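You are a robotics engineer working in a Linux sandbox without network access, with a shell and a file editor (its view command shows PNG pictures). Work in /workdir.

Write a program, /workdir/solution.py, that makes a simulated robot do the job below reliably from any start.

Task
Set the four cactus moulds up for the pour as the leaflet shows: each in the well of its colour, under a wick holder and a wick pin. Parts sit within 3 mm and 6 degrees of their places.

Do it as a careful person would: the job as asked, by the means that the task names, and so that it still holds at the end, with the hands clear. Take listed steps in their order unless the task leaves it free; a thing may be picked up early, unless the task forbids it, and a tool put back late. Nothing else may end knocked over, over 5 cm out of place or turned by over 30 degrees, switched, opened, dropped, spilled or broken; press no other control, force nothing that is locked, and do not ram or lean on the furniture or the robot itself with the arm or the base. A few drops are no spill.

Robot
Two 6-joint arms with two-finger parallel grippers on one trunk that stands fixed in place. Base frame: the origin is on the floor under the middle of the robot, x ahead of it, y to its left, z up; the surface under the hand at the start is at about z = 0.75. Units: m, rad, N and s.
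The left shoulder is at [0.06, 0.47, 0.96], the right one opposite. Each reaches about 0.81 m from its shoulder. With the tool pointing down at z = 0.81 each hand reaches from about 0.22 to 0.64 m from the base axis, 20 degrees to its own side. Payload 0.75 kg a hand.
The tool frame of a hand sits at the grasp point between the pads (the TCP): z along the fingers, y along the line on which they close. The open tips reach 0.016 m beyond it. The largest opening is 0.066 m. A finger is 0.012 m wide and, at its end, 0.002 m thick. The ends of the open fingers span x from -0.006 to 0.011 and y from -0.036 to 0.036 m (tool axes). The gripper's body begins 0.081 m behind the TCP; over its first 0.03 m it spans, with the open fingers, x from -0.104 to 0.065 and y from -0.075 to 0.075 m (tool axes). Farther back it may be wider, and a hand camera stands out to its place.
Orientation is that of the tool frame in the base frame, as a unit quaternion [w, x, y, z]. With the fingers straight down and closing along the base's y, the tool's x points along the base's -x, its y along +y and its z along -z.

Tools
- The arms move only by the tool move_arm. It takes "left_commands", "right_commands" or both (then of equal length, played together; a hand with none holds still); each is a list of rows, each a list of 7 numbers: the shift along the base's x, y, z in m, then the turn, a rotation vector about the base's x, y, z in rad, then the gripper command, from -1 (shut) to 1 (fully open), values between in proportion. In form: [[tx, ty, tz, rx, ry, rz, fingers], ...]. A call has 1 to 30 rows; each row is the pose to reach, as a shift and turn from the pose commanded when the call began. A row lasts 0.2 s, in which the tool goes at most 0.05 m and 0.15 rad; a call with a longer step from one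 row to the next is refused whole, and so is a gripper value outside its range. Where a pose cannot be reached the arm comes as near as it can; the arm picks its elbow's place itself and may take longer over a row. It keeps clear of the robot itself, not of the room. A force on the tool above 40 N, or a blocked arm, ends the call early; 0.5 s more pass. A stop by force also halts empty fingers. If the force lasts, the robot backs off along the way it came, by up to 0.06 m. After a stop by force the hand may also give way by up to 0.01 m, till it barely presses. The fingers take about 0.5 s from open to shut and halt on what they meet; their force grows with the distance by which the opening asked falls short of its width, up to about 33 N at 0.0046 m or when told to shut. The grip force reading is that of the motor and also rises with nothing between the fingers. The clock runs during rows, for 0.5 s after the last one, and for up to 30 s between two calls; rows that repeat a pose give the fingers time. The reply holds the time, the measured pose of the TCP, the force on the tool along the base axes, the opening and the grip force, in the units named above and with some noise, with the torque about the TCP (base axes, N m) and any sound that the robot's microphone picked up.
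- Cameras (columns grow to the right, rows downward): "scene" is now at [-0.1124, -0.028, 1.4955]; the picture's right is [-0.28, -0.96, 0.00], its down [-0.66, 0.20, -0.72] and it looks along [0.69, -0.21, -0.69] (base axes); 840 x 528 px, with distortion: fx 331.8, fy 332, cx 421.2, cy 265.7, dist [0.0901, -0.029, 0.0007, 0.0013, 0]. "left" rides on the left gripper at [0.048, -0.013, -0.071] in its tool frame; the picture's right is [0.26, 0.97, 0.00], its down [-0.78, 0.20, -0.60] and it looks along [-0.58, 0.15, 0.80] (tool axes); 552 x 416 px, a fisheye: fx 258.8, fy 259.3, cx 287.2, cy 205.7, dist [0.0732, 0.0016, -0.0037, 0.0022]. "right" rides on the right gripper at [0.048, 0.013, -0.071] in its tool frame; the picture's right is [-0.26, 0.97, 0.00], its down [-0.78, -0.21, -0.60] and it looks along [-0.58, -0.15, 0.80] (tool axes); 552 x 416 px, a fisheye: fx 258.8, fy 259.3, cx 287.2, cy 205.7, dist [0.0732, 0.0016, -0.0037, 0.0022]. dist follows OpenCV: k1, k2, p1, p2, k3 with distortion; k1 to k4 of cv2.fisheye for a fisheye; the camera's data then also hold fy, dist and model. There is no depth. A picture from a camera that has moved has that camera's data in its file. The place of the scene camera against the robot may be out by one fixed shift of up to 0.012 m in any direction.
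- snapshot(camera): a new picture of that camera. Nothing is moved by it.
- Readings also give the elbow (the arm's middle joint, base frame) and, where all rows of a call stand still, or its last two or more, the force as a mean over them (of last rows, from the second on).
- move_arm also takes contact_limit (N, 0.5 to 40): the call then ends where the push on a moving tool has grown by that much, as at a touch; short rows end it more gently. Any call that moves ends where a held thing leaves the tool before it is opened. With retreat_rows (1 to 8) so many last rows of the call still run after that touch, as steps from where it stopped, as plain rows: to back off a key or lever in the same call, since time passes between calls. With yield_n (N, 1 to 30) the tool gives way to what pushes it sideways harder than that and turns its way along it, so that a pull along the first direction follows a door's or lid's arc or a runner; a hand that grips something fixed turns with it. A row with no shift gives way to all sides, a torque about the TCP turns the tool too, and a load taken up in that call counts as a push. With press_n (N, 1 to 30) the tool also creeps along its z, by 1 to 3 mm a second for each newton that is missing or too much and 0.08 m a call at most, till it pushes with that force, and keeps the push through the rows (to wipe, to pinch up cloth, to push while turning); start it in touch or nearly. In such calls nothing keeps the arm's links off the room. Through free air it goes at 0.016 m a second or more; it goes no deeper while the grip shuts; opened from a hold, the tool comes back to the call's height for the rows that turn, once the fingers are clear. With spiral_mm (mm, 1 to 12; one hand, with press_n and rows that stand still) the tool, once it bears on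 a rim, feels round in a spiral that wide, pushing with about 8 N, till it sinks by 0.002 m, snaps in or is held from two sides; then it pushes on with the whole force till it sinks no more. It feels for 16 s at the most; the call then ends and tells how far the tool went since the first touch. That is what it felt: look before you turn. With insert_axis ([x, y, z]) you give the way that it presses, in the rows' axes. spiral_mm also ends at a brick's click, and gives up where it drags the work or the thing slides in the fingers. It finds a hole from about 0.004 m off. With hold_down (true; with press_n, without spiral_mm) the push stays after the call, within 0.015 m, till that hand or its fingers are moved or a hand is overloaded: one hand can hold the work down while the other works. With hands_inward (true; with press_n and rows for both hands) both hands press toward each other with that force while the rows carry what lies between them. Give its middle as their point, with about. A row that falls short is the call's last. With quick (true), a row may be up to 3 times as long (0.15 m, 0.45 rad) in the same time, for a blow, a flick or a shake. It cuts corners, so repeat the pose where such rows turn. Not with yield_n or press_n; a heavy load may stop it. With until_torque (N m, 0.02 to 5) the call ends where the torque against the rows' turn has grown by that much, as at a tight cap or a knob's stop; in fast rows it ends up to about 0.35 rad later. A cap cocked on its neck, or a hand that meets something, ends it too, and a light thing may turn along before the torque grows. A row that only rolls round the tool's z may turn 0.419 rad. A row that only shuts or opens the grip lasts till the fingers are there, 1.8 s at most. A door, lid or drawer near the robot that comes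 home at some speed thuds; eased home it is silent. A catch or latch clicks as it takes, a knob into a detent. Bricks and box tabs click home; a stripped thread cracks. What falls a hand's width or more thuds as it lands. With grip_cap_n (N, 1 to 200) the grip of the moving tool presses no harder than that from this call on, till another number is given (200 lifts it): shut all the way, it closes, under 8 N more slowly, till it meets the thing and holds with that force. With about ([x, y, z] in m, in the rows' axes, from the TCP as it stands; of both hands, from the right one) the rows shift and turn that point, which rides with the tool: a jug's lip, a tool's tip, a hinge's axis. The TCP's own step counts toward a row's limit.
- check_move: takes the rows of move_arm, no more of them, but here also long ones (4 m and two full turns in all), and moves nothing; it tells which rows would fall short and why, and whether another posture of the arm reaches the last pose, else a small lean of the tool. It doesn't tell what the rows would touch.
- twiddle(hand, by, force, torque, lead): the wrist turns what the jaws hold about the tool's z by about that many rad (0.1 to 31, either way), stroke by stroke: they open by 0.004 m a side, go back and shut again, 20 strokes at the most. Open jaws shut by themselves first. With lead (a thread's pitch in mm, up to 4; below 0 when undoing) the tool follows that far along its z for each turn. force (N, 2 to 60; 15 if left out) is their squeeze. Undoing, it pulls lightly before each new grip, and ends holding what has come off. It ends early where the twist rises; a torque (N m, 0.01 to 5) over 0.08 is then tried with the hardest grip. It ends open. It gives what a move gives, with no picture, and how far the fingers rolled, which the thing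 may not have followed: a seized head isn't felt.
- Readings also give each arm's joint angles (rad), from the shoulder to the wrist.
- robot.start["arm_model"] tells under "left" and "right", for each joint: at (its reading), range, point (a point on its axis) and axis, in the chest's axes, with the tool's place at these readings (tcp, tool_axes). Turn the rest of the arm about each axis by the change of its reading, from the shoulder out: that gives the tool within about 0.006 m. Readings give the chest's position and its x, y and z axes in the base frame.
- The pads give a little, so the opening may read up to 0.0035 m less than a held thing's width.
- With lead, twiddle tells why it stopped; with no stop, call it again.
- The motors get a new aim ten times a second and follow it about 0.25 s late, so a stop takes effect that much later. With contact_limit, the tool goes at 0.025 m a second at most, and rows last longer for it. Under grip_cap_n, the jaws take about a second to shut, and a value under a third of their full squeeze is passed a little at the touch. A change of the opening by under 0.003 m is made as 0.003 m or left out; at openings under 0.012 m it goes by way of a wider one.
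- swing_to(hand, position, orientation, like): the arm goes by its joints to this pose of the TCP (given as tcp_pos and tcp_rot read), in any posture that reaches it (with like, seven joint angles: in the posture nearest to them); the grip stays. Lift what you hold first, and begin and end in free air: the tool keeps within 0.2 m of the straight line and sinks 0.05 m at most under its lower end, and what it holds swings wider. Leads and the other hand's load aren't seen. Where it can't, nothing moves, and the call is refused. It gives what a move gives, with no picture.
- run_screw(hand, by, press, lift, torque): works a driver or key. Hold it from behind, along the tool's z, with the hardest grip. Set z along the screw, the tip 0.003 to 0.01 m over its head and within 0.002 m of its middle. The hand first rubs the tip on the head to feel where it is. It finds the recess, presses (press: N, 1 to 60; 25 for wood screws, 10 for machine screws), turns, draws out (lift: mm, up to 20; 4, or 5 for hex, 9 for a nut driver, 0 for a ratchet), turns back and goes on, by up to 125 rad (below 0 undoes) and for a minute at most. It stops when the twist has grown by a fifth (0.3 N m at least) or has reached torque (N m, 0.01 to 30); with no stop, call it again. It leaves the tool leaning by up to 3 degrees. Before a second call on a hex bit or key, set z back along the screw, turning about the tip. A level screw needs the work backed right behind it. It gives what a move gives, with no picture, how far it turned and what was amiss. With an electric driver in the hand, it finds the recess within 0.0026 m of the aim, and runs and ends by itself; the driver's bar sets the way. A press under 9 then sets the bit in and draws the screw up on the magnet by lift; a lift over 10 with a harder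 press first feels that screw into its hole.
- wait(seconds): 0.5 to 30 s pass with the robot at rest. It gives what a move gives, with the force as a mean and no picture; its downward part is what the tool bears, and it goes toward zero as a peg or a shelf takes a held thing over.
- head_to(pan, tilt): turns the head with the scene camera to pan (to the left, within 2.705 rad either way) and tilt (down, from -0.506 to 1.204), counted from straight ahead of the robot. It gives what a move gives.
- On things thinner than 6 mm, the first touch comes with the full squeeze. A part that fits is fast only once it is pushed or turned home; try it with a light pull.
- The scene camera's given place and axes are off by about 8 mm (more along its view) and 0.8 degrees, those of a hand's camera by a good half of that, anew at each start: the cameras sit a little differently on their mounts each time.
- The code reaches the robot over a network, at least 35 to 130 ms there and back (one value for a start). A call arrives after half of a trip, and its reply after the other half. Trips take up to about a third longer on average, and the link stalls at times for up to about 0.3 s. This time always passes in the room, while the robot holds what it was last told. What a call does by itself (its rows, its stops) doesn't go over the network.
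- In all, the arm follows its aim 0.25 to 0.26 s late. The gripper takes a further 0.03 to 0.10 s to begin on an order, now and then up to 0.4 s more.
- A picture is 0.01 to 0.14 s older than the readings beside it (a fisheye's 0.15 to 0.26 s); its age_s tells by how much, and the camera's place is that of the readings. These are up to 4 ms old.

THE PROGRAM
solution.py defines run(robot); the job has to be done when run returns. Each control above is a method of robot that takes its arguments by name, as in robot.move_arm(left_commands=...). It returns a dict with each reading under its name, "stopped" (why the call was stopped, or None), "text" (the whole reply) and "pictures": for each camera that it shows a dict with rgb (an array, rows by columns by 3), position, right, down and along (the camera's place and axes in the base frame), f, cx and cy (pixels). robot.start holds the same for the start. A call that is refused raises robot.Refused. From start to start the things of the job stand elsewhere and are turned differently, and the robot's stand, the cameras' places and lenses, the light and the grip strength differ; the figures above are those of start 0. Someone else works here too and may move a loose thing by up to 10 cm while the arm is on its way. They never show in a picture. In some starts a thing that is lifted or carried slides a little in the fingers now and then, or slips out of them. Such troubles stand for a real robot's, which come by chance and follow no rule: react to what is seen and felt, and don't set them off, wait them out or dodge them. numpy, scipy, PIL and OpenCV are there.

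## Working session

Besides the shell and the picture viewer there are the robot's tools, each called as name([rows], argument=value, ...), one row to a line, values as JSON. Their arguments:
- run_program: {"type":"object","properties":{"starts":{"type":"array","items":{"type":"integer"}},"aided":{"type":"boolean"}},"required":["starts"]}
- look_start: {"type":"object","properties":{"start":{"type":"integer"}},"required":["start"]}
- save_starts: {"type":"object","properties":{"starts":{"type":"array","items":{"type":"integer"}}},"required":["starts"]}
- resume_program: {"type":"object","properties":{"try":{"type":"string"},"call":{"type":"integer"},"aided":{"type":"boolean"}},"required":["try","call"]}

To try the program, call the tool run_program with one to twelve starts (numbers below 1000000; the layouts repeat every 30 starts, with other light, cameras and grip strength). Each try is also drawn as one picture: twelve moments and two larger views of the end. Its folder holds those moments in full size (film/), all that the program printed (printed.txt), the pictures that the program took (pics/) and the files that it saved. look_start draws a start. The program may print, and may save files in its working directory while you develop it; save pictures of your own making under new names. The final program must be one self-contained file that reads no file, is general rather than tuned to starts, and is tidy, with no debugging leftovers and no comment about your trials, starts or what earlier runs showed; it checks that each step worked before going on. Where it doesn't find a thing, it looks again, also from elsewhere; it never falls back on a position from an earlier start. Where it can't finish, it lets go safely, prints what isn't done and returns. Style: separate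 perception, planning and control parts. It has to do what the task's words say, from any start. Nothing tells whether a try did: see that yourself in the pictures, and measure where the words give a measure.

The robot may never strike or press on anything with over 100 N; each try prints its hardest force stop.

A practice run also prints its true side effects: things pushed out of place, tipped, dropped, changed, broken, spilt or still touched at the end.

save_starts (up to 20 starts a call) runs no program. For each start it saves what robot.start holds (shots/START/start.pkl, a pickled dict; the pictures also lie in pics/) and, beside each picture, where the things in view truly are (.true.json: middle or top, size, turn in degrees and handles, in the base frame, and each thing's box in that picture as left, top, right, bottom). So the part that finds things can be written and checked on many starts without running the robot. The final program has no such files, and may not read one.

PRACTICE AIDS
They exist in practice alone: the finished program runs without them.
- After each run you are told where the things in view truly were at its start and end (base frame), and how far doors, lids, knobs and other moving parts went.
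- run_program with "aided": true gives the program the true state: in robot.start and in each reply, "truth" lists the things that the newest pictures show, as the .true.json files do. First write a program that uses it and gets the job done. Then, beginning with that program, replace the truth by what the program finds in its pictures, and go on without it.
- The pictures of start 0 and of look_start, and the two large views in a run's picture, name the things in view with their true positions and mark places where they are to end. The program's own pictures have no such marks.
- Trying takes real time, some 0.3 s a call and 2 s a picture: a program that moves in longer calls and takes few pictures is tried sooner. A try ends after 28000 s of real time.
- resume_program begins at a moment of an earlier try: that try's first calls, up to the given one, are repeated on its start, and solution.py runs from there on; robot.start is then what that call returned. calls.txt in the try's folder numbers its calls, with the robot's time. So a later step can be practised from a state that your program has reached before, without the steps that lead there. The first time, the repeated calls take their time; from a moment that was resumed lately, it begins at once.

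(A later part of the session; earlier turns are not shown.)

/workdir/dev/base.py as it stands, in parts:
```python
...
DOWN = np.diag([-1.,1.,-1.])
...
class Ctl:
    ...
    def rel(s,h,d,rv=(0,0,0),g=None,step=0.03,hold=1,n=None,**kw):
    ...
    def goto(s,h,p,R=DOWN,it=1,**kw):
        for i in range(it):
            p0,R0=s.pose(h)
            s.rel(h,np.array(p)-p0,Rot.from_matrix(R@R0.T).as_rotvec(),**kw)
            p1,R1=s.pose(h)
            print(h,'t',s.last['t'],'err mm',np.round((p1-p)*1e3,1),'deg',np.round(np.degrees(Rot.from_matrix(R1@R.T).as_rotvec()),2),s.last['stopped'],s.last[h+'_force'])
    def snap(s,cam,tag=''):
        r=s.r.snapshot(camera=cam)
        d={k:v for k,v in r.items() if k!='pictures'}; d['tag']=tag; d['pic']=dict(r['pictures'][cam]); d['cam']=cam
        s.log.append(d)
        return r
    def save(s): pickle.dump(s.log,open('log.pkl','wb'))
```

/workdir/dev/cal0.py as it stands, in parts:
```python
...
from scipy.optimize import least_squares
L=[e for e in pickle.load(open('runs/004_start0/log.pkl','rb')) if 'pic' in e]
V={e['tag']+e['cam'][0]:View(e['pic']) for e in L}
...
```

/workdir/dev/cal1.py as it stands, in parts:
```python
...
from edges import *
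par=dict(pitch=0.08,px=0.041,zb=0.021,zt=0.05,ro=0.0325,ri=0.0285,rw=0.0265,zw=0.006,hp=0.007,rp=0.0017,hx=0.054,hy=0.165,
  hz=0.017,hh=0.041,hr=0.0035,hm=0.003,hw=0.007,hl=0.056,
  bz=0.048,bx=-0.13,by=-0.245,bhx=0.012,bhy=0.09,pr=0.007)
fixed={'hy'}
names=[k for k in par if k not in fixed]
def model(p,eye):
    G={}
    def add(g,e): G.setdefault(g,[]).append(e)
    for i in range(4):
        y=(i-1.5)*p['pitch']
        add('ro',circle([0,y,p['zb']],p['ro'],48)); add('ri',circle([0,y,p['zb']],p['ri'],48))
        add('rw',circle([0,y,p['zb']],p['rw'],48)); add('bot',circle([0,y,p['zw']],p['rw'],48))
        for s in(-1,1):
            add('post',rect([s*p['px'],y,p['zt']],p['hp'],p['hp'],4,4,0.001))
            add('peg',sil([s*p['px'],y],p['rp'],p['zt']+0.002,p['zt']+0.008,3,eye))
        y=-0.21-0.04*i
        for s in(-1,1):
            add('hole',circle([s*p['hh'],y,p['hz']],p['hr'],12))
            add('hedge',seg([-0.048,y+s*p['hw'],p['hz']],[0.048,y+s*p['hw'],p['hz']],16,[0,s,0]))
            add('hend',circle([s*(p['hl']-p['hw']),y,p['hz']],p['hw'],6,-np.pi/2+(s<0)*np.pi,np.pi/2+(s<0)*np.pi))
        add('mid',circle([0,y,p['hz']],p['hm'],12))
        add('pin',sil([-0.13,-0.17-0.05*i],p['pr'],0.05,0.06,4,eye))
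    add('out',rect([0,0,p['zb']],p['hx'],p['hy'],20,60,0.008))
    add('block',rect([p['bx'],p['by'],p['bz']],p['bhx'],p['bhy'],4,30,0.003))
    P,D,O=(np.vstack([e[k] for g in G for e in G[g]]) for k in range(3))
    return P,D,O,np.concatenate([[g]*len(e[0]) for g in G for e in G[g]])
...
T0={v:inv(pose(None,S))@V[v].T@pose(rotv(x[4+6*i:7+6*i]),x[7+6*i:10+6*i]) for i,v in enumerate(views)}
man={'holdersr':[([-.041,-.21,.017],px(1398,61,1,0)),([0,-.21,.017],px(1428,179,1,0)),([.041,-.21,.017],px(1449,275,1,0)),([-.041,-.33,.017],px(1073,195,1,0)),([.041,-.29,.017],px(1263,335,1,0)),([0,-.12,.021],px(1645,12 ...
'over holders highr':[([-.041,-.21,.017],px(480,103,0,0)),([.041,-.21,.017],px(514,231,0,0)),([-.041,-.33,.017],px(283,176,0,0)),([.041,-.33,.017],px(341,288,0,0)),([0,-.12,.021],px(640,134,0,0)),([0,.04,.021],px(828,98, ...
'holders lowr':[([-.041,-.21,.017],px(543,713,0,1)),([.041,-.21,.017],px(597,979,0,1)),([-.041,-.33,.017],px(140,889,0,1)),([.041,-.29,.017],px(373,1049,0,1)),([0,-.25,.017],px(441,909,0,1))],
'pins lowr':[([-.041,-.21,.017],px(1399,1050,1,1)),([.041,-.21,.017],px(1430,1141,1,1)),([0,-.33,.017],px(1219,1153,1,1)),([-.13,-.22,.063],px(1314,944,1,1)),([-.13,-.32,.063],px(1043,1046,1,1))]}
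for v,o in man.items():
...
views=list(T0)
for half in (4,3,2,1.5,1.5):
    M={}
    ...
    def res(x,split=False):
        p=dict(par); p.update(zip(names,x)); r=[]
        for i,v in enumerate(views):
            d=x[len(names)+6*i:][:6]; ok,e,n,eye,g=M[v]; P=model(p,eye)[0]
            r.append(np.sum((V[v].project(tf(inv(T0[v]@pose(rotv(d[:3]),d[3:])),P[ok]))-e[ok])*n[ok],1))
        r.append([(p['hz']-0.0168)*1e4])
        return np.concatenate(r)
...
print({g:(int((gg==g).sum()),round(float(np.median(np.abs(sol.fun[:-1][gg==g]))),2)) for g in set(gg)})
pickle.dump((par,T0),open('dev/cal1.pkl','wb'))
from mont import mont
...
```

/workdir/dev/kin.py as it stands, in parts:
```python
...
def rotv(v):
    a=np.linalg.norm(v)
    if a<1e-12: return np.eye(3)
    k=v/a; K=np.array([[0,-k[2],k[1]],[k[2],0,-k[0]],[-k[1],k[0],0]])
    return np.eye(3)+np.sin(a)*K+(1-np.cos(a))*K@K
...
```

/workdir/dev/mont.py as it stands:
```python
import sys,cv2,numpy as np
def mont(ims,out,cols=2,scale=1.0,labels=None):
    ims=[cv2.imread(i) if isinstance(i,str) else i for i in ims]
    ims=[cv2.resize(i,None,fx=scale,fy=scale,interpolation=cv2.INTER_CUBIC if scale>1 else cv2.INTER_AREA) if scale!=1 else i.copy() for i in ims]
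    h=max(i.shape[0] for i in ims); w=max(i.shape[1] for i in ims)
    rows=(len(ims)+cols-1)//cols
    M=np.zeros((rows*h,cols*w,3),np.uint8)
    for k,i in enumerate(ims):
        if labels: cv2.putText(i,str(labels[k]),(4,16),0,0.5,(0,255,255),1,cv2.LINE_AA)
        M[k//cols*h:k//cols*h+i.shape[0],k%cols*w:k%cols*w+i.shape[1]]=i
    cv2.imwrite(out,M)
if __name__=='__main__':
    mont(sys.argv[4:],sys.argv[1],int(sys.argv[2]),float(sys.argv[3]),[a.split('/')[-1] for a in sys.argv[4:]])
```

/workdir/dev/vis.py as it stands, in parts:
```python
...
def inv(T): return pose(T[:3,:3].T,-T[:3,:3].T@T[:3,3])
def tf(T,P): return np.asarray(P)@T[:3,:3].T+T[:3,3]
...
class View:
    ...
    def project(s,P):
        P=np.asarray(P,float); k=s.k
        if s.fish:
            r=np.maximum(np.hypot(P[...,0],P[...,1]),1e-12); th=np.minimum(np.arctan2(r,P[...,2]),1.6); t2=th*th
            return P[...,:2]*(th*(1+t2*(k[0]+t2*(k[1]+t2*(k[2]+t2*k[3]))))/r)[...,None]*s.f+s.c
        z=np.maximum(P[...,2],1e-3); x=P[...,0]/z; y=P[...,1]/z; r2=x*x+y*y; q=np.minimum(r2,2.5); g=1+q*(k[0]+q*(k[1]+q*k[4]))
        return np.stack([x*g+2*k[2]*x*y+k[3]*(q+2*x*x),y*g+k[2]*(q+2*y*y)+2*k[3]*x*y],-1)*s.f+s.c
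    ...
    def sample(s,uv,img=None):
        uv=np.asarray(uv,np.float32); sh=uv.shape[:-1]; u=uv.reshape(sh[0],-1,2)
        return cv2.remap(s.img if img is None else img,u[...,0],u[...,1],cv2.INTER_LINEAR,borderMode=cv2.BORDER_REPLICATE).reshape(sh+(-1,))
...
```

View /workdir/v/a.png

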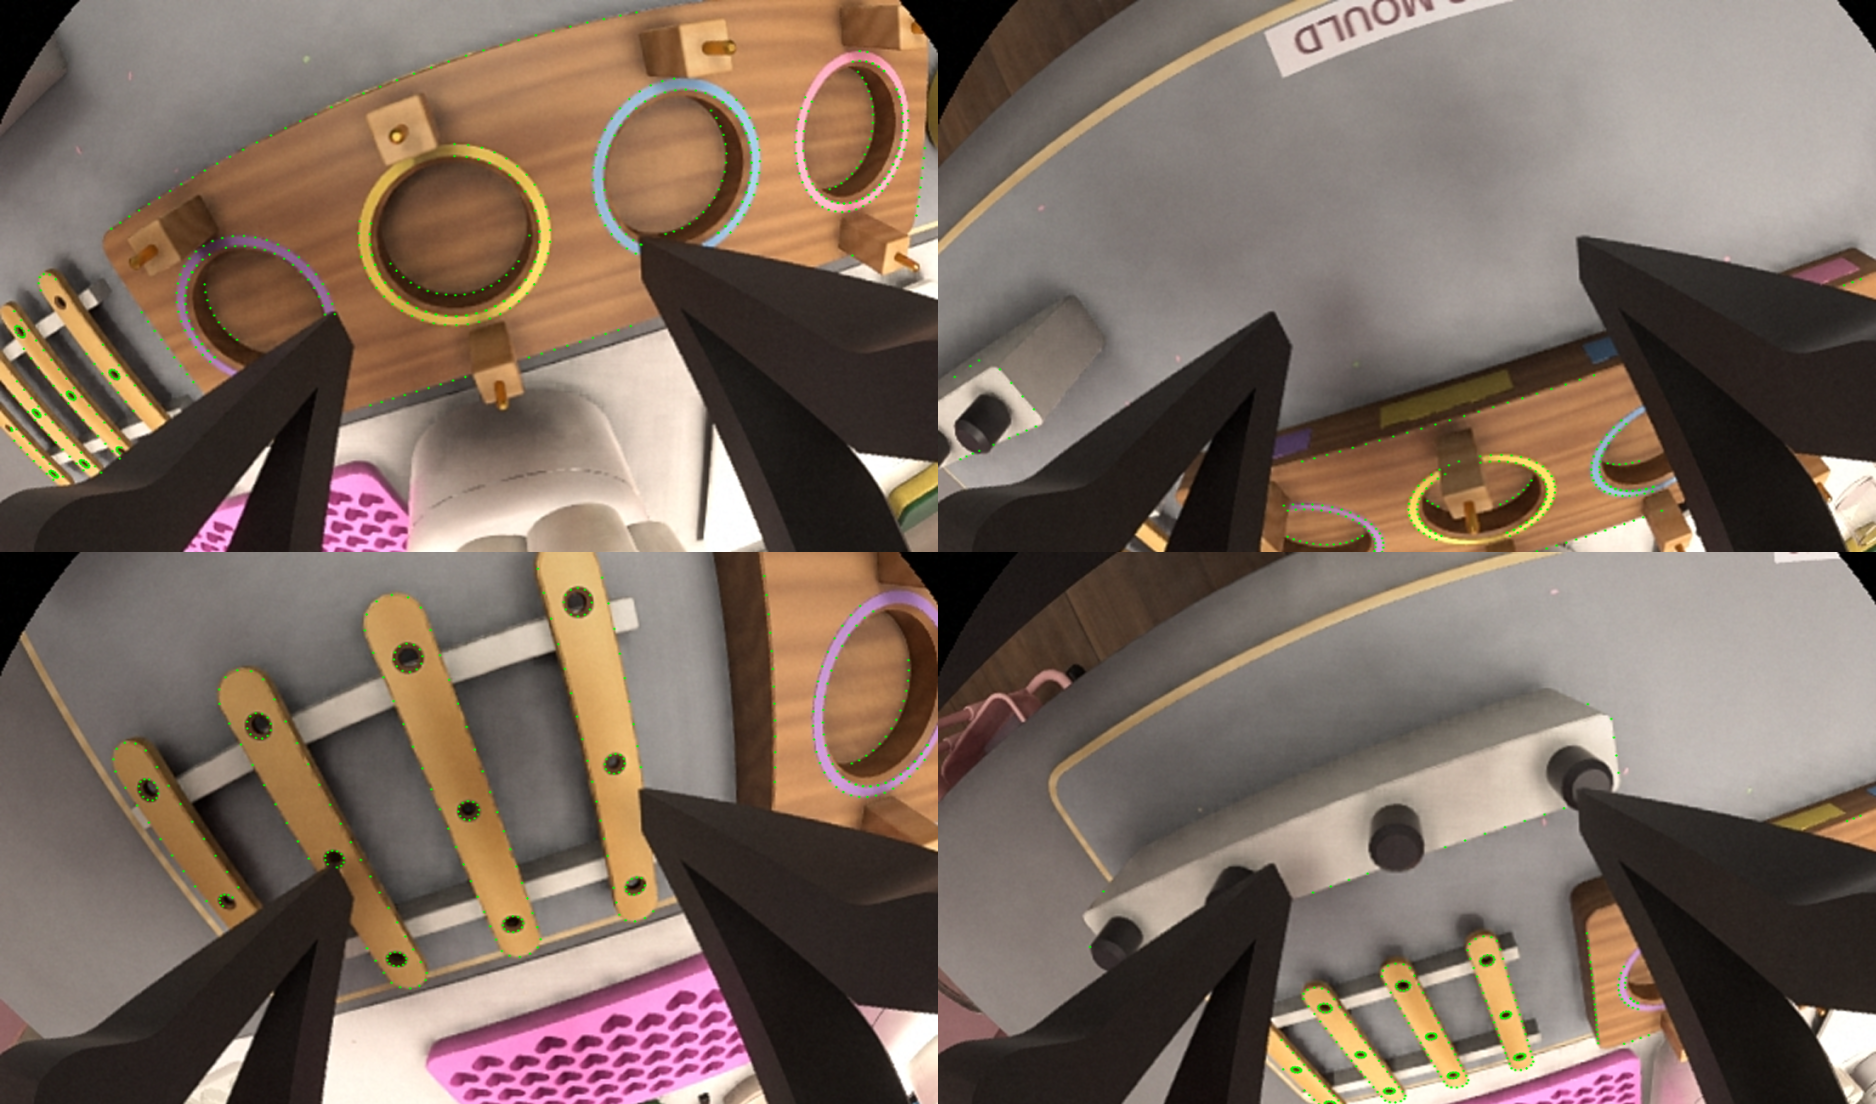

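```bash
cd /workdir; sed -i "s/fixed={'hy'}/fixed={'hy','hz','rw'}/; s/zb=0.021,zt=0.05,ro=0.0325,ri=0.0285,rw=0.0265,zw=0.006/zb=0.0222,zt=0.0488,ro=0.0318,ri=0.0281,rw=0.0264,zw=0.008/; s/r.append(\[(p\['hz'\]-0.0168)\*1e4\])/r.append([0.])/; s/bx=-0.13,by=-0.245,bhx=0.012/bx=-0.13,by=-0.245,bhx=0.013/; s/for half in (4,3,2,1.5,1.5)/for half in (3,2,1.5,1.5)/" dev/cal1.py; sed -i "s/add('rw',circle(\[0,y,p\['zb'\]\],p\['rw'\],48)); //" dev/cal1.py; time python3 dev/cal1.py 2>&1 | tail -3
```

```text
1.5 {'pitch': 80.07, 'px': 40.89, 'zb': 22.44, 'zt': 48.74, 'ro': 31.8, 'ri': 28.14, 'rw': 26.4, 'zw': 7.77, 'hp': 6.81, 'rp': 1.73, 'hx': 53.71, 'hy': 165.0, 'hz': 17.0, 'hh': 41.0, 'hr': 3.25, 'hm': 2.75, 'hw': 6.88, 'hl': 55.49, 'bz': 46.62, 'bx': -176.04, 'by': -250.16, 'bhx': 58.3, 'bhy': 96.53, 'pr': 6.77} 0.17579702146384243
1.5 {'pitch': 80.03, 'px': 40.86, 'zb': 22.53, 'zt': 48.88, 'ro': 31.79, 'ri': 28.12, 'rw': 26.4, 'zw': 7.9, 'hp': 6.82, 'rp': 1.73, 'hx': 53.7, 'hy': 165.0, 'hz': 17.0, 'hh': 40.95, 'hr': 3.23, 'hm': 2.74, 'hw': 6.87, 'hl': 55.47, 'bz': 46.85, 'bx': -176.08, 'by': -250.21, 'bhx': 58.26, 'bhy': 96.48, 'pr': 6.76} 0.16383199371727766
{np.str_('block'): (35, 0.13), np.str_('ro'): (719, 0.1), np.str_('hole'): (557, 0.23), np.str_('out'): (475, 0.45), np.str_('mid'): (273, 0.2), np.str_('hend'): (229, 0.3), np.str_('hedge'): (722, 0.23), np.str_('peg'): (139, 0.15), np.str_('pin'): (32, 0.14), np.str_('ri'): (760, 0.09), np.str_('post'): (369, 0.17), np.str_('bot'): (295, 0.1)}
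real	0m32.875s
user	0m34.412s
sys	0m0.146s
```

```bash
cd /workdir; cat dev/base.py > solution.py; sed -n '3,200p' dev/kin.py >> solution.py; cat >> solution.py <<'EOF'
def tool(tilt,az,roll=0):
    return rotv(np.array([0,0,az]))@rotv(np.array([0,-tilt,0]))@rotv(np.array([roll,0,0]))@DOWN
def run(robot):
    c=Ctl(robot)
    T={}
    for t in robot.start['truth']: T.setdefault(t['name'],[]).append(np.array(t['centre']))
    S=T['mould stand'][0]
    c.log.append({'tag':'start','arm_model':robot.start['arm_model'],'S':S})
    rng=np.random.default_rng(1)
    d=np.radians
    def go(h,x,y,z,tilt=0,az=0,tag=''):
        sh=np.array([0.06,0.47*(1 if h=='left' else -1),0.96]); R=tool(d(tilt),d(az)); p=np.array([S[0]+x,S[1]+y,z])
        if np.linalg.norm(p-0.2*R[:,2]-sh)>0.592: return
        c.goto(h,p,R,hold=2); c.snap(h,tag)
    c.goto('left',[0.33,0.4,1.0])
    h='right'
    for a in [(0,-0.25,0.9),(0,-0.3,0.85),(0,-0.22,0.84),(-0.05,-0.25,0.9),(-0.12,-0.3,0.88),(-0.12,-0.2,0.87),(-0.11,-0.2,0.88,20,50),(0,-0.25,0.88,25,0),(0,-0.12,0.9),(0,-0.12,0.86),(0,-0.12,0.86,15),(0,-0.12,0.86,30),(0,-0.04,0.87,30),(0,-0.04,0.87),(0,0.04,0.88),(0,0.04,0.88,20),(0,0.04,0.88,20,50),(0,0.12,0.88,30,0),(0,0.12,0.88,25,50),(0,0.12,0.89,38,50),(-0.1,0.05,0.87,10,50),(-0.1,0.0,0.86),(-0.05,-0.04,0.92,0,-30),(-0.05,-0.04,0.92,0,40),(-0.03,-0.04,0.96)]:
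        go(h,*a)
    for g in (0.5,0,-0.3,-0.58,-0.8,-1,1):
        c.rel(h,[0,0,0],g=g,hold=4); c.snap(h,'grip%g'%g)
    c.snap('scene','arm')
    c.goto(h,[0.45,-0.2,1.08],tool(d(60),d(10)),hold=2); c.snap(h,'leaflet');c.snap('scene','arm2')
    c.goto(h,[0.33,-0.42,1.0])
    h='left'
    for a in [(-0.03,0.3,0.92),(0,0.3,0.86),(0,0.217,0.85),(-0.1,0.217,0.85),(-0.1,0.3,0.86),(-0.1,0.25,0.87,20,-45),(0,0.217,0.87,20,-45),(0,0.217,0.87,30,0),(0,0.12,0.87),(0,0.12,0.87,25,0),(0,0.12,0.87,25,-45),(0,0.04,0.87,25,-45),(0,0.04,0.87,38,-45),(-0.1,0.1,0.87,10,-45),(-0.1,0.12,0.87),(-0.03,0.18,0.95)]:
        go(h,*a)
    for g in (0.5,0,-0.3,-0.58,-0.8,-1,1):
        c.rel(h,[0,0,0],g=g,hold=4); c.snap(h,'grip%g'%g)
    c.goto(h,[0.33,0.42,1.0])
    robot.head_to(pan=float(np.arctan2(S[1],S[0]+0.1)),tilt=0.95); c.snap('scene','clear')
    c.save()
EOF
```

```text
(no output)
```

run_program(starts=[0,3,1], aided=true)

```text
start 0: the program ran to its end; ended at 123 s after 119 calls; force stops 0; side effects: none; picture: runs/006_start0/film.png
truly, at the start (base frame, m): pink cactus mould middle [0.415, 0.235, 0.779], turned -90.0 degrees; three-hole wick holder middle [0.415, -0.28, 0.773], turned -90.0 degrees; wick pin middle [0.285, -0.24, 0.792], turned -90.0 degrees; blue cactus mould middle [0.315, 0.235, 0.779], turned -90.0 degrees; three-hole wick holder middle [0.415, -0.32, 0.773], turned -90.0 degrees; wick pin middle [0.285, -0.29, 0.792], turned -90.0 degrees; yellow cactus mould middle [0.415, 0.147, 0.779], turned -90.0 degrees; three-hole wick holder middle [0.415, -0.36, 0.773], turned -90.0 degrees; wick pin middle [0.285, -0.34, 0.792], turned -90.0 degrees; purple cactus mould middle [0.315, 0.147, 0.779], turned -90.0 degrees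; three-hole wick holder middle [0.415, -0.4, 0.773], turned -90.0 degrees; wick pin middle [0.285, -0.39, 0.792], turned -90.0 degrees; cactus mould board middle [0.355, -0.07, 0.778], turned -90.0 degrees; mould stand middle [0.415, -0.07, 0.789], turned -90.0 degrees; seven-cup succulent mould middle [0.561, -0.113, 0.836], turned -80.0 degrees; kitchen scale tare button middle [0.539, 0.02, 0.769], slid to -0.0 (shut 0.0, open 0.002)
truly, at the end (base frame, m): pink cactus mould middle [0.415, 0.235, 0.779], turned -90.0 degrees; three-hole wick holder middle [0.415, -0.28, 0.773], turned -90.0 degrees; wick pin middle [0.285, -0.24, 0.792], turned -90.0 degrees; blue cactus mould middle [0.315, 0.235, 0.779], turned -90.0 degrees; three-hole wick holder middle [0.415, -0.32, 0.773], turned -90.0 degrees; wick pin middle [0.285, -0.29, 0.792], turned -90.0 degrees; yellow cactus mould middle [0.415, 0.147, 0.779], turned -90.0 degrees; three-hole wick holder middle [0.415, -0.36, 0.773], turned -90.0 degrees; wick pin middle [0.285, -0.34, 0.792], turned -90.0 degrees; purple cactus mould middle [0.315, 0.147, 0.779], turned -90.0 degrees; three-hole wick holder middle [0.415, -0.4, 0.773], turned -90.0 degrees; wick pin middle [0.285, -0.39, 0.792], turned -90.0 degrees; brown mailer box middle [0.552, 0.35, 0.763], turned -88.0 degrees; ink pad middle [0.6, 0.495, 0.758], turned -90.0 degrees; flat daisy mould middle [0.573, -0.511, 0.755], turned -77.0 degrees; small flower mould middle [0.534, -0.583, 0.756], turned -65.0 degrees
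truly, parts that move: kitchen scale tare button slides from 0 (shut) to 2 (open) mm: -0 at the start, -0 to -0 on the way, -0 at the end; tool case lid turns from 0 (shut) to 100 (open) degrees: -0 at the start, -0 to -0 on the way, -0 at the end
-0.5]
right t 31.5 err mm [ 0.9 -0.5 -2.4] deg [ 0.11 -0.11 -0.23] None [-4.6, -5.0, -0.6]
right t 33.1 err mm [ -0.7   0.5 -12.2] deg [-0.98  0.89  0.29] None [2.6, 4.9, -0.7]
right t 35.8 err mm [1.3 0.4 0.8] deg [ 0.41  1.79 -0.06] None [3.9, 4.1, -1.3]
right t 38.5 err mm [-0.9 -0.1  9.2] deg [-0.87 -1.58  0.6 ] None [-3.1, -6.8, -0.3]
right t 41.1 err mm [  1.   -0.6 -15.1] deg [-1.13  1.51 -0.7 ] None [3.5, 5.1, 0.0]
right t 42.8 err mm [-0.2 -0.1  1.3] deg [-0.17  0.01  0.28] None [3.9, 5.4, -0.9]
right t 44.8 err mm [-0.7  1.   8.8] deg [ 0.57 -0.61 -0.12] None [1.4, 3.9, -0.4]
right t 47.5 err mm [ 1.7 -0.1  4.7] deg [-0.69 -1.15  0.11] None [0.0, 0.4, 0.0]
right t 49.5 err mm [-2.2 -0.4 -7.1] deg [-1.36  0.25 -0.27] None [-0.4, 0.0, -2.2]
right t 52.8 err mm [0.4 0.5 5.5] deg [ 0.44  2.48 -0.23] None [-0.8, -1.0, -1.1]
right t 55.0 err mm [-1.1  0.8  1. ] deg [-0.46 -0.69  0.23] None [-2.2, -2.7, -1.4]
right t 70.9 err mm [ 5.1  4.2 -1.6] deg [-0.22  0.46  0.64] None [1.9, 3.2, 0.9]
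right t 73.7 err mm [-1.2 -2.3 11.9] deg [ 0.57 -1.72 -0.46] None [-0.1, -0.2, 1.4]
left t 76.0 err mm [-3.5  3.7 -0.7] deg [0.34 0.46 0.23] None [-3.2, 2.8, 1.6]
left t 77.7 err mm [-1.6 -2.5 -1.6] deg [ 0.11  0.11 -0.34] None [-1.7, 0.1, 1.3]
left t 79.3 err mm [ 1.8  1.9 -0.1] deg [ 0.23 -0.34  0.11] None [-1.0, 2.3, 0.5]
left t 81.2 err mm [ 2.2  1.5 -6.3] deg [ 0.57  0.23 -0.11] None [3.1, -2.8, -1.6]
left t 82.8 err mm [-1.8 -2.2  5.3] deg [-0.34 -0.11  0.11] None [1.9, -2.7, -0.8]
left t 85.5 err mm [ 2.4  0.5 -1.3] deg [-0.28  1.05  0.09] None [2.4, -1.9, -0.7]
left t 87.4 err mm [-4.6 -1.9  3.3] deg [-0.39 -0.31 -0.32] None [-1.1, 2.6, -0.3]
left t 89.9 err mm [ 2.5  3.3 -0.2] deg [ 0.53 -0.27 -0.21] None [-1.4, 2.2, 0.3]
left t 91.9 err mm [-0.8 -2.1 -1.6] deg [ 0.46 -0.46  0.34] None [-3.2, 2.8, 1.4]
left t 93.8 err mm [  1.7   1.3 -13.4] deg [ 0.94  1.1  -0.03] None [3.7, -4.3, -1.5]
left t 96.2 err mm [-1.7 -1.1  1.4] deg [-0.64  1.62 -0.46] None [1.4, -1.8, -1.6]
left t 97.9 err mm [ 0.4 -0.4 10.3] deg [-0.72 -0.7   0.13] None [-2.1, 3.3, 0.7]
left t 99.3 err mm [  0.6   2.9 -14.7] deg [1.49 0.95 0.1 ] None [2.4, -4.7, -2.1]
left t 101.2 err mm [ 1.4 -1.6  7.1] deg [-0.46 -0.86  0.25] None [1.3, -3.0, -1.6]
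left t 103.6 err mm [-1.1 -1.5 10.4] deg [ 0.11 -1.6  -0.34] None [-1.3, 2.6, -0.5]
left t 105.5 err mm [  1.   -0.5 -12.6] deg [1.03 1.15 0.46] None [0.0, -0.5, -1.6]
left t 121.6 err mm [ 1.5 -1.6  9.1] deg [-1.03 -0.34  0.11] None [2.2, -1.1, 0.6]

start 3: the program ran to its end; ended at 120 s after 117 calls; force stops 0; side effects: none; picture: runs/006_start3/film.png
truly, at the start (base frame, m): pink cactus mould middle [0.415, 0.185, 0.779], turned -90.0 degrees; three-hole wick holder middle [0.415, -0.33, 0.773], turned -90.0 degrees; wick pin middle [0.285, -0.29, 0.792], turned -90.0 degrees; blue cactus mould middle [0.315, 0.185, 0.779], turned -90.0 degrees; three-hole wick holder middle [0.415, -0.37, 0.773], turned -90.0 degrees; wick pin middle [0.285, -0.34, 0.792], turned -90.0 degrees; yellow cactus mould middle [0.415, 0.097, 0.779], turned -90.0 degrees; three-hole wick holder middle [0.415, -0.41, 0.773], turned -90.0 degrees; wick pin middle [0.285, -0.39, 0.792], turned -90.0 degrees; purple cactus mould middle [0.315, 0.097, 0.779], turned -90.0 degrees; three-hole wick holder middle [0.415, -0.45, 0.773], turned -90.0 degrees; wick pin middle [0.285, -0.44, 0.792], turned -90.0 degrees; mould stand middle [0.415, -0.12, 0.789], turned -90.0 degrees; cactus mould board middle [0.355, -0.12, 0.778], turned -90.0 degrees; seven-cup succulent mould middle [0.561, -0.163, 0.836], turned -80.0 degrees; kitchen scale tare button middle [0.539, -0.03, 0.769], slid to -0.0 (shut 0.0, open 0.002)
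truly, at the end (base frame, m): pink cactus mould middle [0.415, 0.185, 0.779], turned -90.0 degrees; three-hole wick holder middle [0.415, -0.33, 0.773], turned -90.0 degrees; wick pin middle [0.285, -0.29, 0.792], turned -90.0 degrees; blue cactus mould middle [0.315, 0.185, 0.779], turned -90.0 degrees; three-hole wick holder middle [0.415, -0.37, 0.773], turned -90.0 degrees; wick pin middle [0.285, -0.34, 0.792], turned -90.0 degrees; yellow cactus mould middle [0.415, 0.097, 0.779], turned -90.0 degrees; three-hole wick holder middle [0.415, -0.41, 0.773], turned -90.0 degrees; wick pin middle [0.285, -0.39, 0.792], turned -90.0 degrees; purple cactus mould middle [0.315, 0.097, 0.779], turned -90.0 degrees; three-hole wick holder middle [0.415, -0.45, 0.773], turned -90.0 degrees; wick pin middle [0.285, -0.44, 0.792], turned -90.0 degrees; brown mailer box middle [0.552, 0.3, 0.763], turned -88.0 degrees; ink pad middle [0.6, 0.445, 0.758], turned -90.0 degrees; cactus mould board middle [0.355, -0.12, 0.778], turned -90.0 degrees; pink heart mould middle [0.584, -0.341, 0.756], turned -87.0 degrees
truly, parts that move: kitchen scale tare button slides from 0 (shut) to 2 (open) mm: -0 at the start, -0 to -0 on the way, -0 at the end; tool case lid turns from 0 (shut) to 100 (open) degrees: -0 at the start, -0 to -0 on the way, -0 at the end
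2.0, -2.8, -0.2]
right t 29.6 err mm [0.5 0.  0.2] deg [ 0.11  0.   -0.57] None [-3.5, -2.5, -1.0]
right t 31.2 err mm [-0.3 -0.9 -1.4] deg [-0.11  0.34  0.34] None [-3.0, -3.6, -0.8]
right t 32.8 err mm [ -0.2   0.1 -11.4] deg [-0.87  0.77  0.31] None [3.0, 4.2, -0.5]
right t 35.4 err mm [1.8 2.1 0.8] deg [ 0.67  1.68 -0.52] None [2.9, 3.1, -1.6]
right t 38.0 err mm [-1.2 -2.5  8.4] deg [-0.87 -1.32  0.6 ] None [-2.4, -3.3, 0.3]
right t 40.6 err mm [ -1.    0.9 -12.8] deg [-0.77  1.63 -0.21] None [1.7, 2.8, -1.3]
right t 42.3 err mm [ 2.6 -0.5  1.6] deg [-0.1   0.29 -0.34] None [2.8, 3.6, -1.7]
right t 44.3 err mm [-0.3  2.6  6.3] deg [ 0.49 -1.05  0.25] None [2.8, 3.5, -0.4]
right t 46.9 err mm [1.  0.4 4.4] deg [-0.46 -1.15  0.11] None [1.6, 2.5, 0.2]
right t 48.9 err mm [-2.9 -3.1 -6.1] deg [-1.1   0.77  0.09] None [0.4, 0.1, -1.9]
right t 52.2 err mm [0.6 1.3 5.6] deg [ 1.    1.95 -0.48] None [-1.9, -2.4, -1.9]
right t 54.4 err mm [0.2 1.7 5.1] deg [-0.34 -0.57  0.57] None [-2.1, -2.7, -0.1]
right t 70.2 err mm [ 2.2  2.9 -5.2] deg [-0.74  0.57  0.6 ] None [2.0, 1.6, 0.1]
right t 72.9 err mm [-1.8 -2.5 11.7] deg [ 0.23 -1.38 -0.8 ] None [-0.8, 0.6, 1.7]
left t 75.7 err mm [-0.3  1.4  0.9] deg [ 0.11 -0.34 -0.11] None [-2.5, 1.5, -0.4]
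left t 77.3 err mm [-3.5 -1.2 -0.2] deg [0.34 0.   0.  ] None [-2.4, 1.7, 0.0]
left t 78.9 err mm [ 0.4  0.6 -1.5] deg [ 0.34 -0.11 -0.46] None [-3.5, 3.3, -0.1]
left t 80.7 err mm [ 1.9  1.9 -9.5] deg [0.69 0.69 0.  ] None [2.6, -4.0, -1.7]
left t 82.3 err mm [-0.4 -1.6  4.1] deg [-0.34 -0.11  0.34] None [1.8, -2.5, -1.4]
left t 85.0 err mm [ 1.2  1.7 -1.2] deg [-0.18  1.25 -0.03] None [2.3, -2.6, -0.4]
left t 86.8 err mm [-1.8  0.9  5.9] deg [-0.81 -0.53 -0.61] None [-0.1, 1.6, 0.7]
left t 89.2 err mm [ 1.  -0.1 -1.3] deg [ 0.75 -0.27  0.32] None [-0.8, 3.0, 0.8]
left t 91.0 err mm [ 1.5  0.4 -0.9] deg [ 0.09 -0.18  0.14] None [-1.5, 1.9, -0.1]
left t 93.5 err mm [ -2.3  -1.2 -14.8] deg [ 1.12  1.67 -0.32] None [3.4, -3.7, -1.2]
left t 95.1 err mm [ 1.4 -1.3 12.7] deg [-1.07 -0.73 -0.12] None [-3.5, 5.4, 0.4]
left t 96.5 err mm [  0.7   3.2 -17.8] deg [1.31 0.63 0.2 ] None [3.7, -5.6, -0.7]
left t 98.3 err mm [-1.  -2.8  8.3] deg [-0.46 -0.22  0.51] None [2.4, -4.1, -0.5]
left t 100.7 err mm [-1.3 -0.3 12.7] deg [ 0.11 -1.6  -0.46] None [-2.6, 4.2, 0.0]
left t 102.6 err mm [  2.8   0.5 -16.3] deg [1.15 1.03 0.8 ] None [1.2, -0.8, -1.7]
left t 118.5 err mm [ 0.9 -2.4 10.5] deg [-1.38 -0.34  0.11] None [2.4, -0.1, -0.1]

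start 1: the program ran to its end; ended at 112 s after 113 calls; force stops 0; side effects: none; picture: runs/006_start1/film.png
truly, at the start (base frame, m): pink cactus mould middle [0.465, 0.235, 0.779], turned -90.0 degrees; three-hole wick holder middle [0.465, -0.28, 0.773], turned -90.0 degrees; wick pin middle [0.335, -0.24, 0.792], turned -90.0 degrees; blue cactus mould middle [0.365, 0.235, 0.779], turned -90.0 degrees; three-hole wick holder middle [0.465, -0.32, 0.773], turned -90.0 degrees; wick pin middle [0.335, -0.29, 0.792], turned -90.0 degrees; yellow cactus mould middle [0.465, 0.147, 0.779], turned -90.0 degrees; three-hole wick holder middle [0.465, -0.36, 0.773], turned -90.0 degrees; wick pin middle [0.335, -0.34, 0.792], turned -90.0 degrees; purple cactus mould middle [0.365, 0.147, 0.779], turned -90.0 degrees; three-hole wick holder middle [0.465, -0.4, 0.773], turned -90.0 degrees; wick pin middle [0.335, -0.39, 0.792], turned -90.0 degrees; cactus mould board middle [0.405, -0.07, 0.778], turned -90.0 degrees; mould stand middle [0.465, -0.07, 0.789], turned -90.0 degrees; seven-cup succulent mould middle [0.611, -0.113, 0.836], turned -80.0 degrees; kitchen scale tare button middle [0.589, 0.02, 0.769], slid to -0.0 (shut 0.0, open 0.002)
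truly, at the end (base frame, m): pink cactus mould middle [0.465, 0.235, 0.779], turned -90.0 degrees; three-hole wick holder middle [0.465, -0.28, 0.773], turned -90.0 degrees; wick pin middle [0.335, -0.24, 0.792], turned -90.0 degrees; blue cactus mould middle [0.365, 0.235, 0.779], turned -90.0 degrees; three-hole wick holder middle [0.465, -0.32, 0.773], turned -90.0 degrees; wick pin middle [0.335, -0.29, 0.792], turned -90.0 degrees; yellow cactus mould middle [0.465, 0.147, 0.779], turned -90.0 degrees; three-hole wick holder middle [0.465, -0.36, 0.773], turned -90.0 degrees; wick pin middle [0.335, -0.34, 0.792], turned -90.0 degrees; purple cactus mould middle [0.365, 0.147, 0.779], turned -90.0 degrees; three-hole wick holder middle [0.465, -0.4, 0.773], turned -90.0 degrees; wick pin middle [0.335, -0.39, 0.792], turned -90.0 degrees; brown mailer box middle [0.602, 0.35, 0.763], turned -88.0 degrees; small flower mould middle [0.584, -0.583, 0.756], turned -65.0 degrees; flat daisy mould middle [0.623, -0.511, 0.755], turned -77.0 degrees; ink pad middle [0.65, 0.495, 0.758], turned -90.0 degrees
truly, parts that move: kitchen scale tare button slides from 0 (shut) to 2 (open) mm: -0 at the start, -0 to -0 on the way, -0 at the end; tool case lid turns from 0 (shut) to 100 (open) degrees: -0 at the start, -0 to -0 on the way, -0 at the end
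.1, -2.3]
right t 24.9 err mm [ 2.2 -1.4  1.9] deg [-0.09 -0.38  0.33] None [3.0, 1.9, -1.1]
right t 26.5 err mm [-2.6  1.3  7.7] deg [ 0.46 -0.74  0.48] None [-2.3, -3.0, 0.2]
right t 28.5 err mm [-0.1  1.1 -0.8] deg [-0.46  0.   -0.57] None [-2.9, -2.9, -1.4]
right t 30.1 err mm [-0.7  2.3  0.6] deg [-0.1   0.42  0.56] None [-2.9, -4.1, 0.1]
right t 32.7 err mm [ -0.8  -2.2 -16.4] deg [-0.46  1.78 -0.21] None [3.2, 3.6, -1.4]
right t 34.3 err mm [ 3.6 -2.6 12.4] deg [ 0.91 -0.99  0.04] None [-3.8, -4.4, -0.1]
right t 35.7 err mm [  1.3  -1.2 -17.2] deg [-1.29  1.29 -0.16] None [4.1, 4.0, -0.9]
right t 37.7 err mm [-1.2  3.5  6.3] deg [ 0.72 -0.68  0.04] None [2.7, 3.3, -2.2]
right t 40.3 err mm [-0.6  0.1  5.2] deg [-1.26 -0.92  0.34] None [2.5, 3.1, -1.5]
right t 42.3 err mm [-0.9 -0.8 -5.4] deg [-1.17  0.08 -0.27] None [-0.5, -0.3, -2.2]
right t 45.5 err mm [0.1 1.1 7.7] deg [ 0.92  2.16 -0.23] None [-0.9, -1.2, -1.6]
right t 47.7 err mm [0.5 0.9 7.6] deg [-0.34 -1.03  0.69] None [-3.1, -1.6, -0.6]
right t 62.6 err mm [ 2.7  3.4 -5.2] deg [-0.52  0.75  0.2 ] None [2.0, 2.7, -0.1]
right t 65.2 err mm [-0.7 -0.8 12.4] deg [ 0.69 -1.49 -0.69] None [1.3, 0.5, -0.3]
left t 67.8 err mm [-0.8  2.8 -2.7] deg [0.   0.11 0.  ] None [-2.9, 1.5, -0.2]
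left t 69.4 err mm [-2.  -0.9 -0.7] deg [ 0.23  0.11 -0.11] None [-2.3, 0.6, 1.0]
left t 71.0 err mm [ 0.   0.1 -2.5] deg [ 0.11 -0.23 -0.23] None [-2.2, 2.2, 0.1]
left t 72.8 err mm [ 2.9  0.4 -6.1] deg [0.92 0.34 0.  ] None [3.0, -3.4, -1.0]
left t 74.3 err mm [-0.8 -1.6  5. ] deg [-0.34 -0.11  0.23] None [2.9, -1.7, 0.0]
left t 77.0 err mm [ 1.3  3.3 -1.6] deg [-0.44  1.26  0.09] None [1.6, -1.7, -0.2]
left t 78.8 err mm [-3.9 -1.1  4.4] deg [-0.59 -0.48 -0.32] None [-2.8, 2.1, 0.3]
left t 81.2 err mm [ 1.4  1.6 -1. ] deg [ 0.75 -0.13 -0.15] None [-1.8, 1.8, 1.1]
left t 83.0 err mm [ 1.6 -2.4  0.6] deg [ 0.4  -0.07  0.32] None [-2.0, 2.8, 0.2]
left t 85.5 err mm [ -0.5   2.1 -13. ] deg [ 0.62  1.52 -0.05] None [1.6, -2.4, -1.3]
left t 87.1 err mm [0.6 0.7 8.6] deg [-1.   -0.64 -0.23] None [-4.6, 3.9, -0.2]
left t 88.5 err mm [  1.1   1.5 -15. ] deg [1.24 0.93 0.38] None [3.6, -4.9, -1.3]
left t 90.3 err mm [-1.6 -1.7  5.7] deg [-0.39 -0.78 -0.12] None [2.0, -3.8, -0.7]
left t 92.7 err mm [-0.2 -0.5 13.7] deg [ 0.34 -1.49 -0.57] None [-3.2, 3.1, -0.2]
left t 94.5 err mm [  1.3  -0.7 -12.7] deg [0.8  0.92 0.8 ] None [-0.6, 0.9, -1.8]
left t 110.3 err mm [ 3.3  0.  11.5] deg [-0.8  -0.46  0.  ] None [3.3, -1.4, 0.4]
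```

```bash
cd /workdir; python3 -c "
import sys; sys.path.insert(0,'dev')
import pickle,cv2
from mont import mont
L=[e for e in pickle.load(open('runs/006_start0/log.pkl','rb')) if 'pic' in e]
g=lambda t,c:[e['pic']['rgb'][...,::-1] for e in L if e['tag']==t and e['cam']==c][0]
lf=cv2.rotate(g('leaflet','right'),cv2.ROTATE_180)
mont([lf,g('grip-0.58','right'),g('grip-1','right'),g('arm2','scene')[40:456,250:802]],'v/a.png',2,1.6)
"
```

```text
(no output)
```

View /workdir/v/a.png

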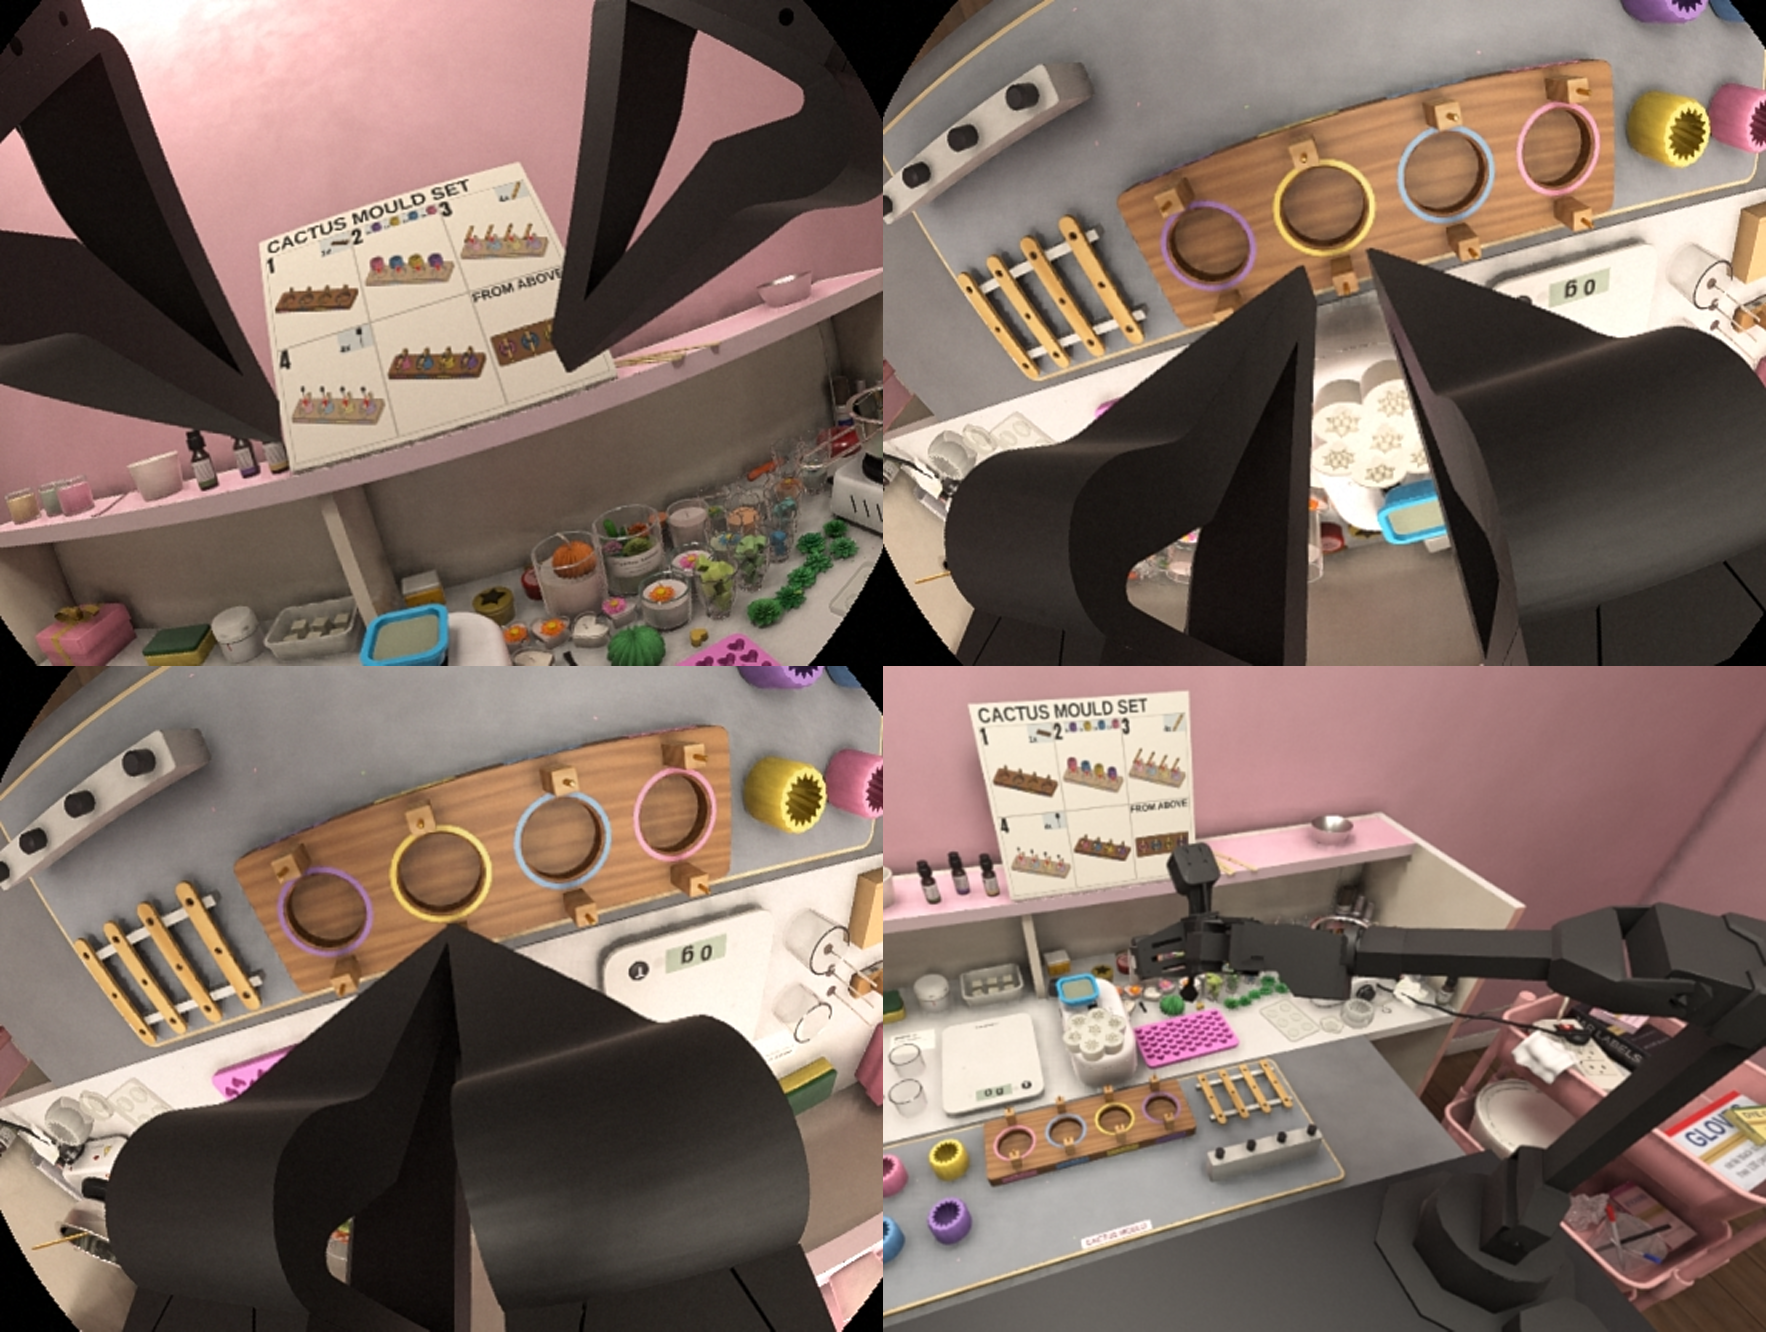

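```bash
cd /workdir; cat > dev/rect0.py <<'EOF'
import sys; sys.path.insert(0,'dev')
from edges import *
import pickle
from mont import mont
par,T0=pickle.load(open('dev/cal1.pkl','rb'))
L=[e for e in pickle.load(open('runs/004_start0/log.pkl','rb')) if 'pic' in e]
V={e['tag']+e['cam'][0]:View(e['pic']) for e in L}
def rectify(v,T,z,x0,x1,y0,y1,s):
    xs=np.arange(x1,x0,-1/s); ys=np.arange(y1,y0,-1/s); X,Y=np.meshgrid(xs,ys,indexing='ij')
    P=np.stack([X,Y,X*0+z],-1)*1e-3
    im=v.sample(v.project(tf(inv(T),P)),v.rgb)[...,::-1].copy()
    for x in range(x0-x0%10+10,x1,10):
        r=int((x1-x)*s); im[r,::4]=(255,255,0); cv2.putText(im,str(x),(0,r),0,.35,(0,0,255),1)
    for y in range(y0-y0%10+10,y1,10):
        r=int((y1-y)*s); im[::4,r]=(255,255,0); cv2.putText(im,str(y),(r-14,10+(y%20)),0,.35,(0,0,255),1)
    return im
a=rectify(V['pins lowr'],T0['pins lowr'],47,-160,-100,-360,-140,4)
b=rectify(V['holdersr'],T0['holdersr'],12,-55,55,-370,-150,4)
c=rectify(V['pins lowr'],T0['pins lowr'],0,-200,-100,-370,-150,4)
d=rectify(V['over holders highr'],T0['over holders highr'],0,-20,80,-370,-150,4)
mont([a,b,c,d],'v/a.png',2)
EOF
python3 dev/rect0.py
```

```text
(no output)
```

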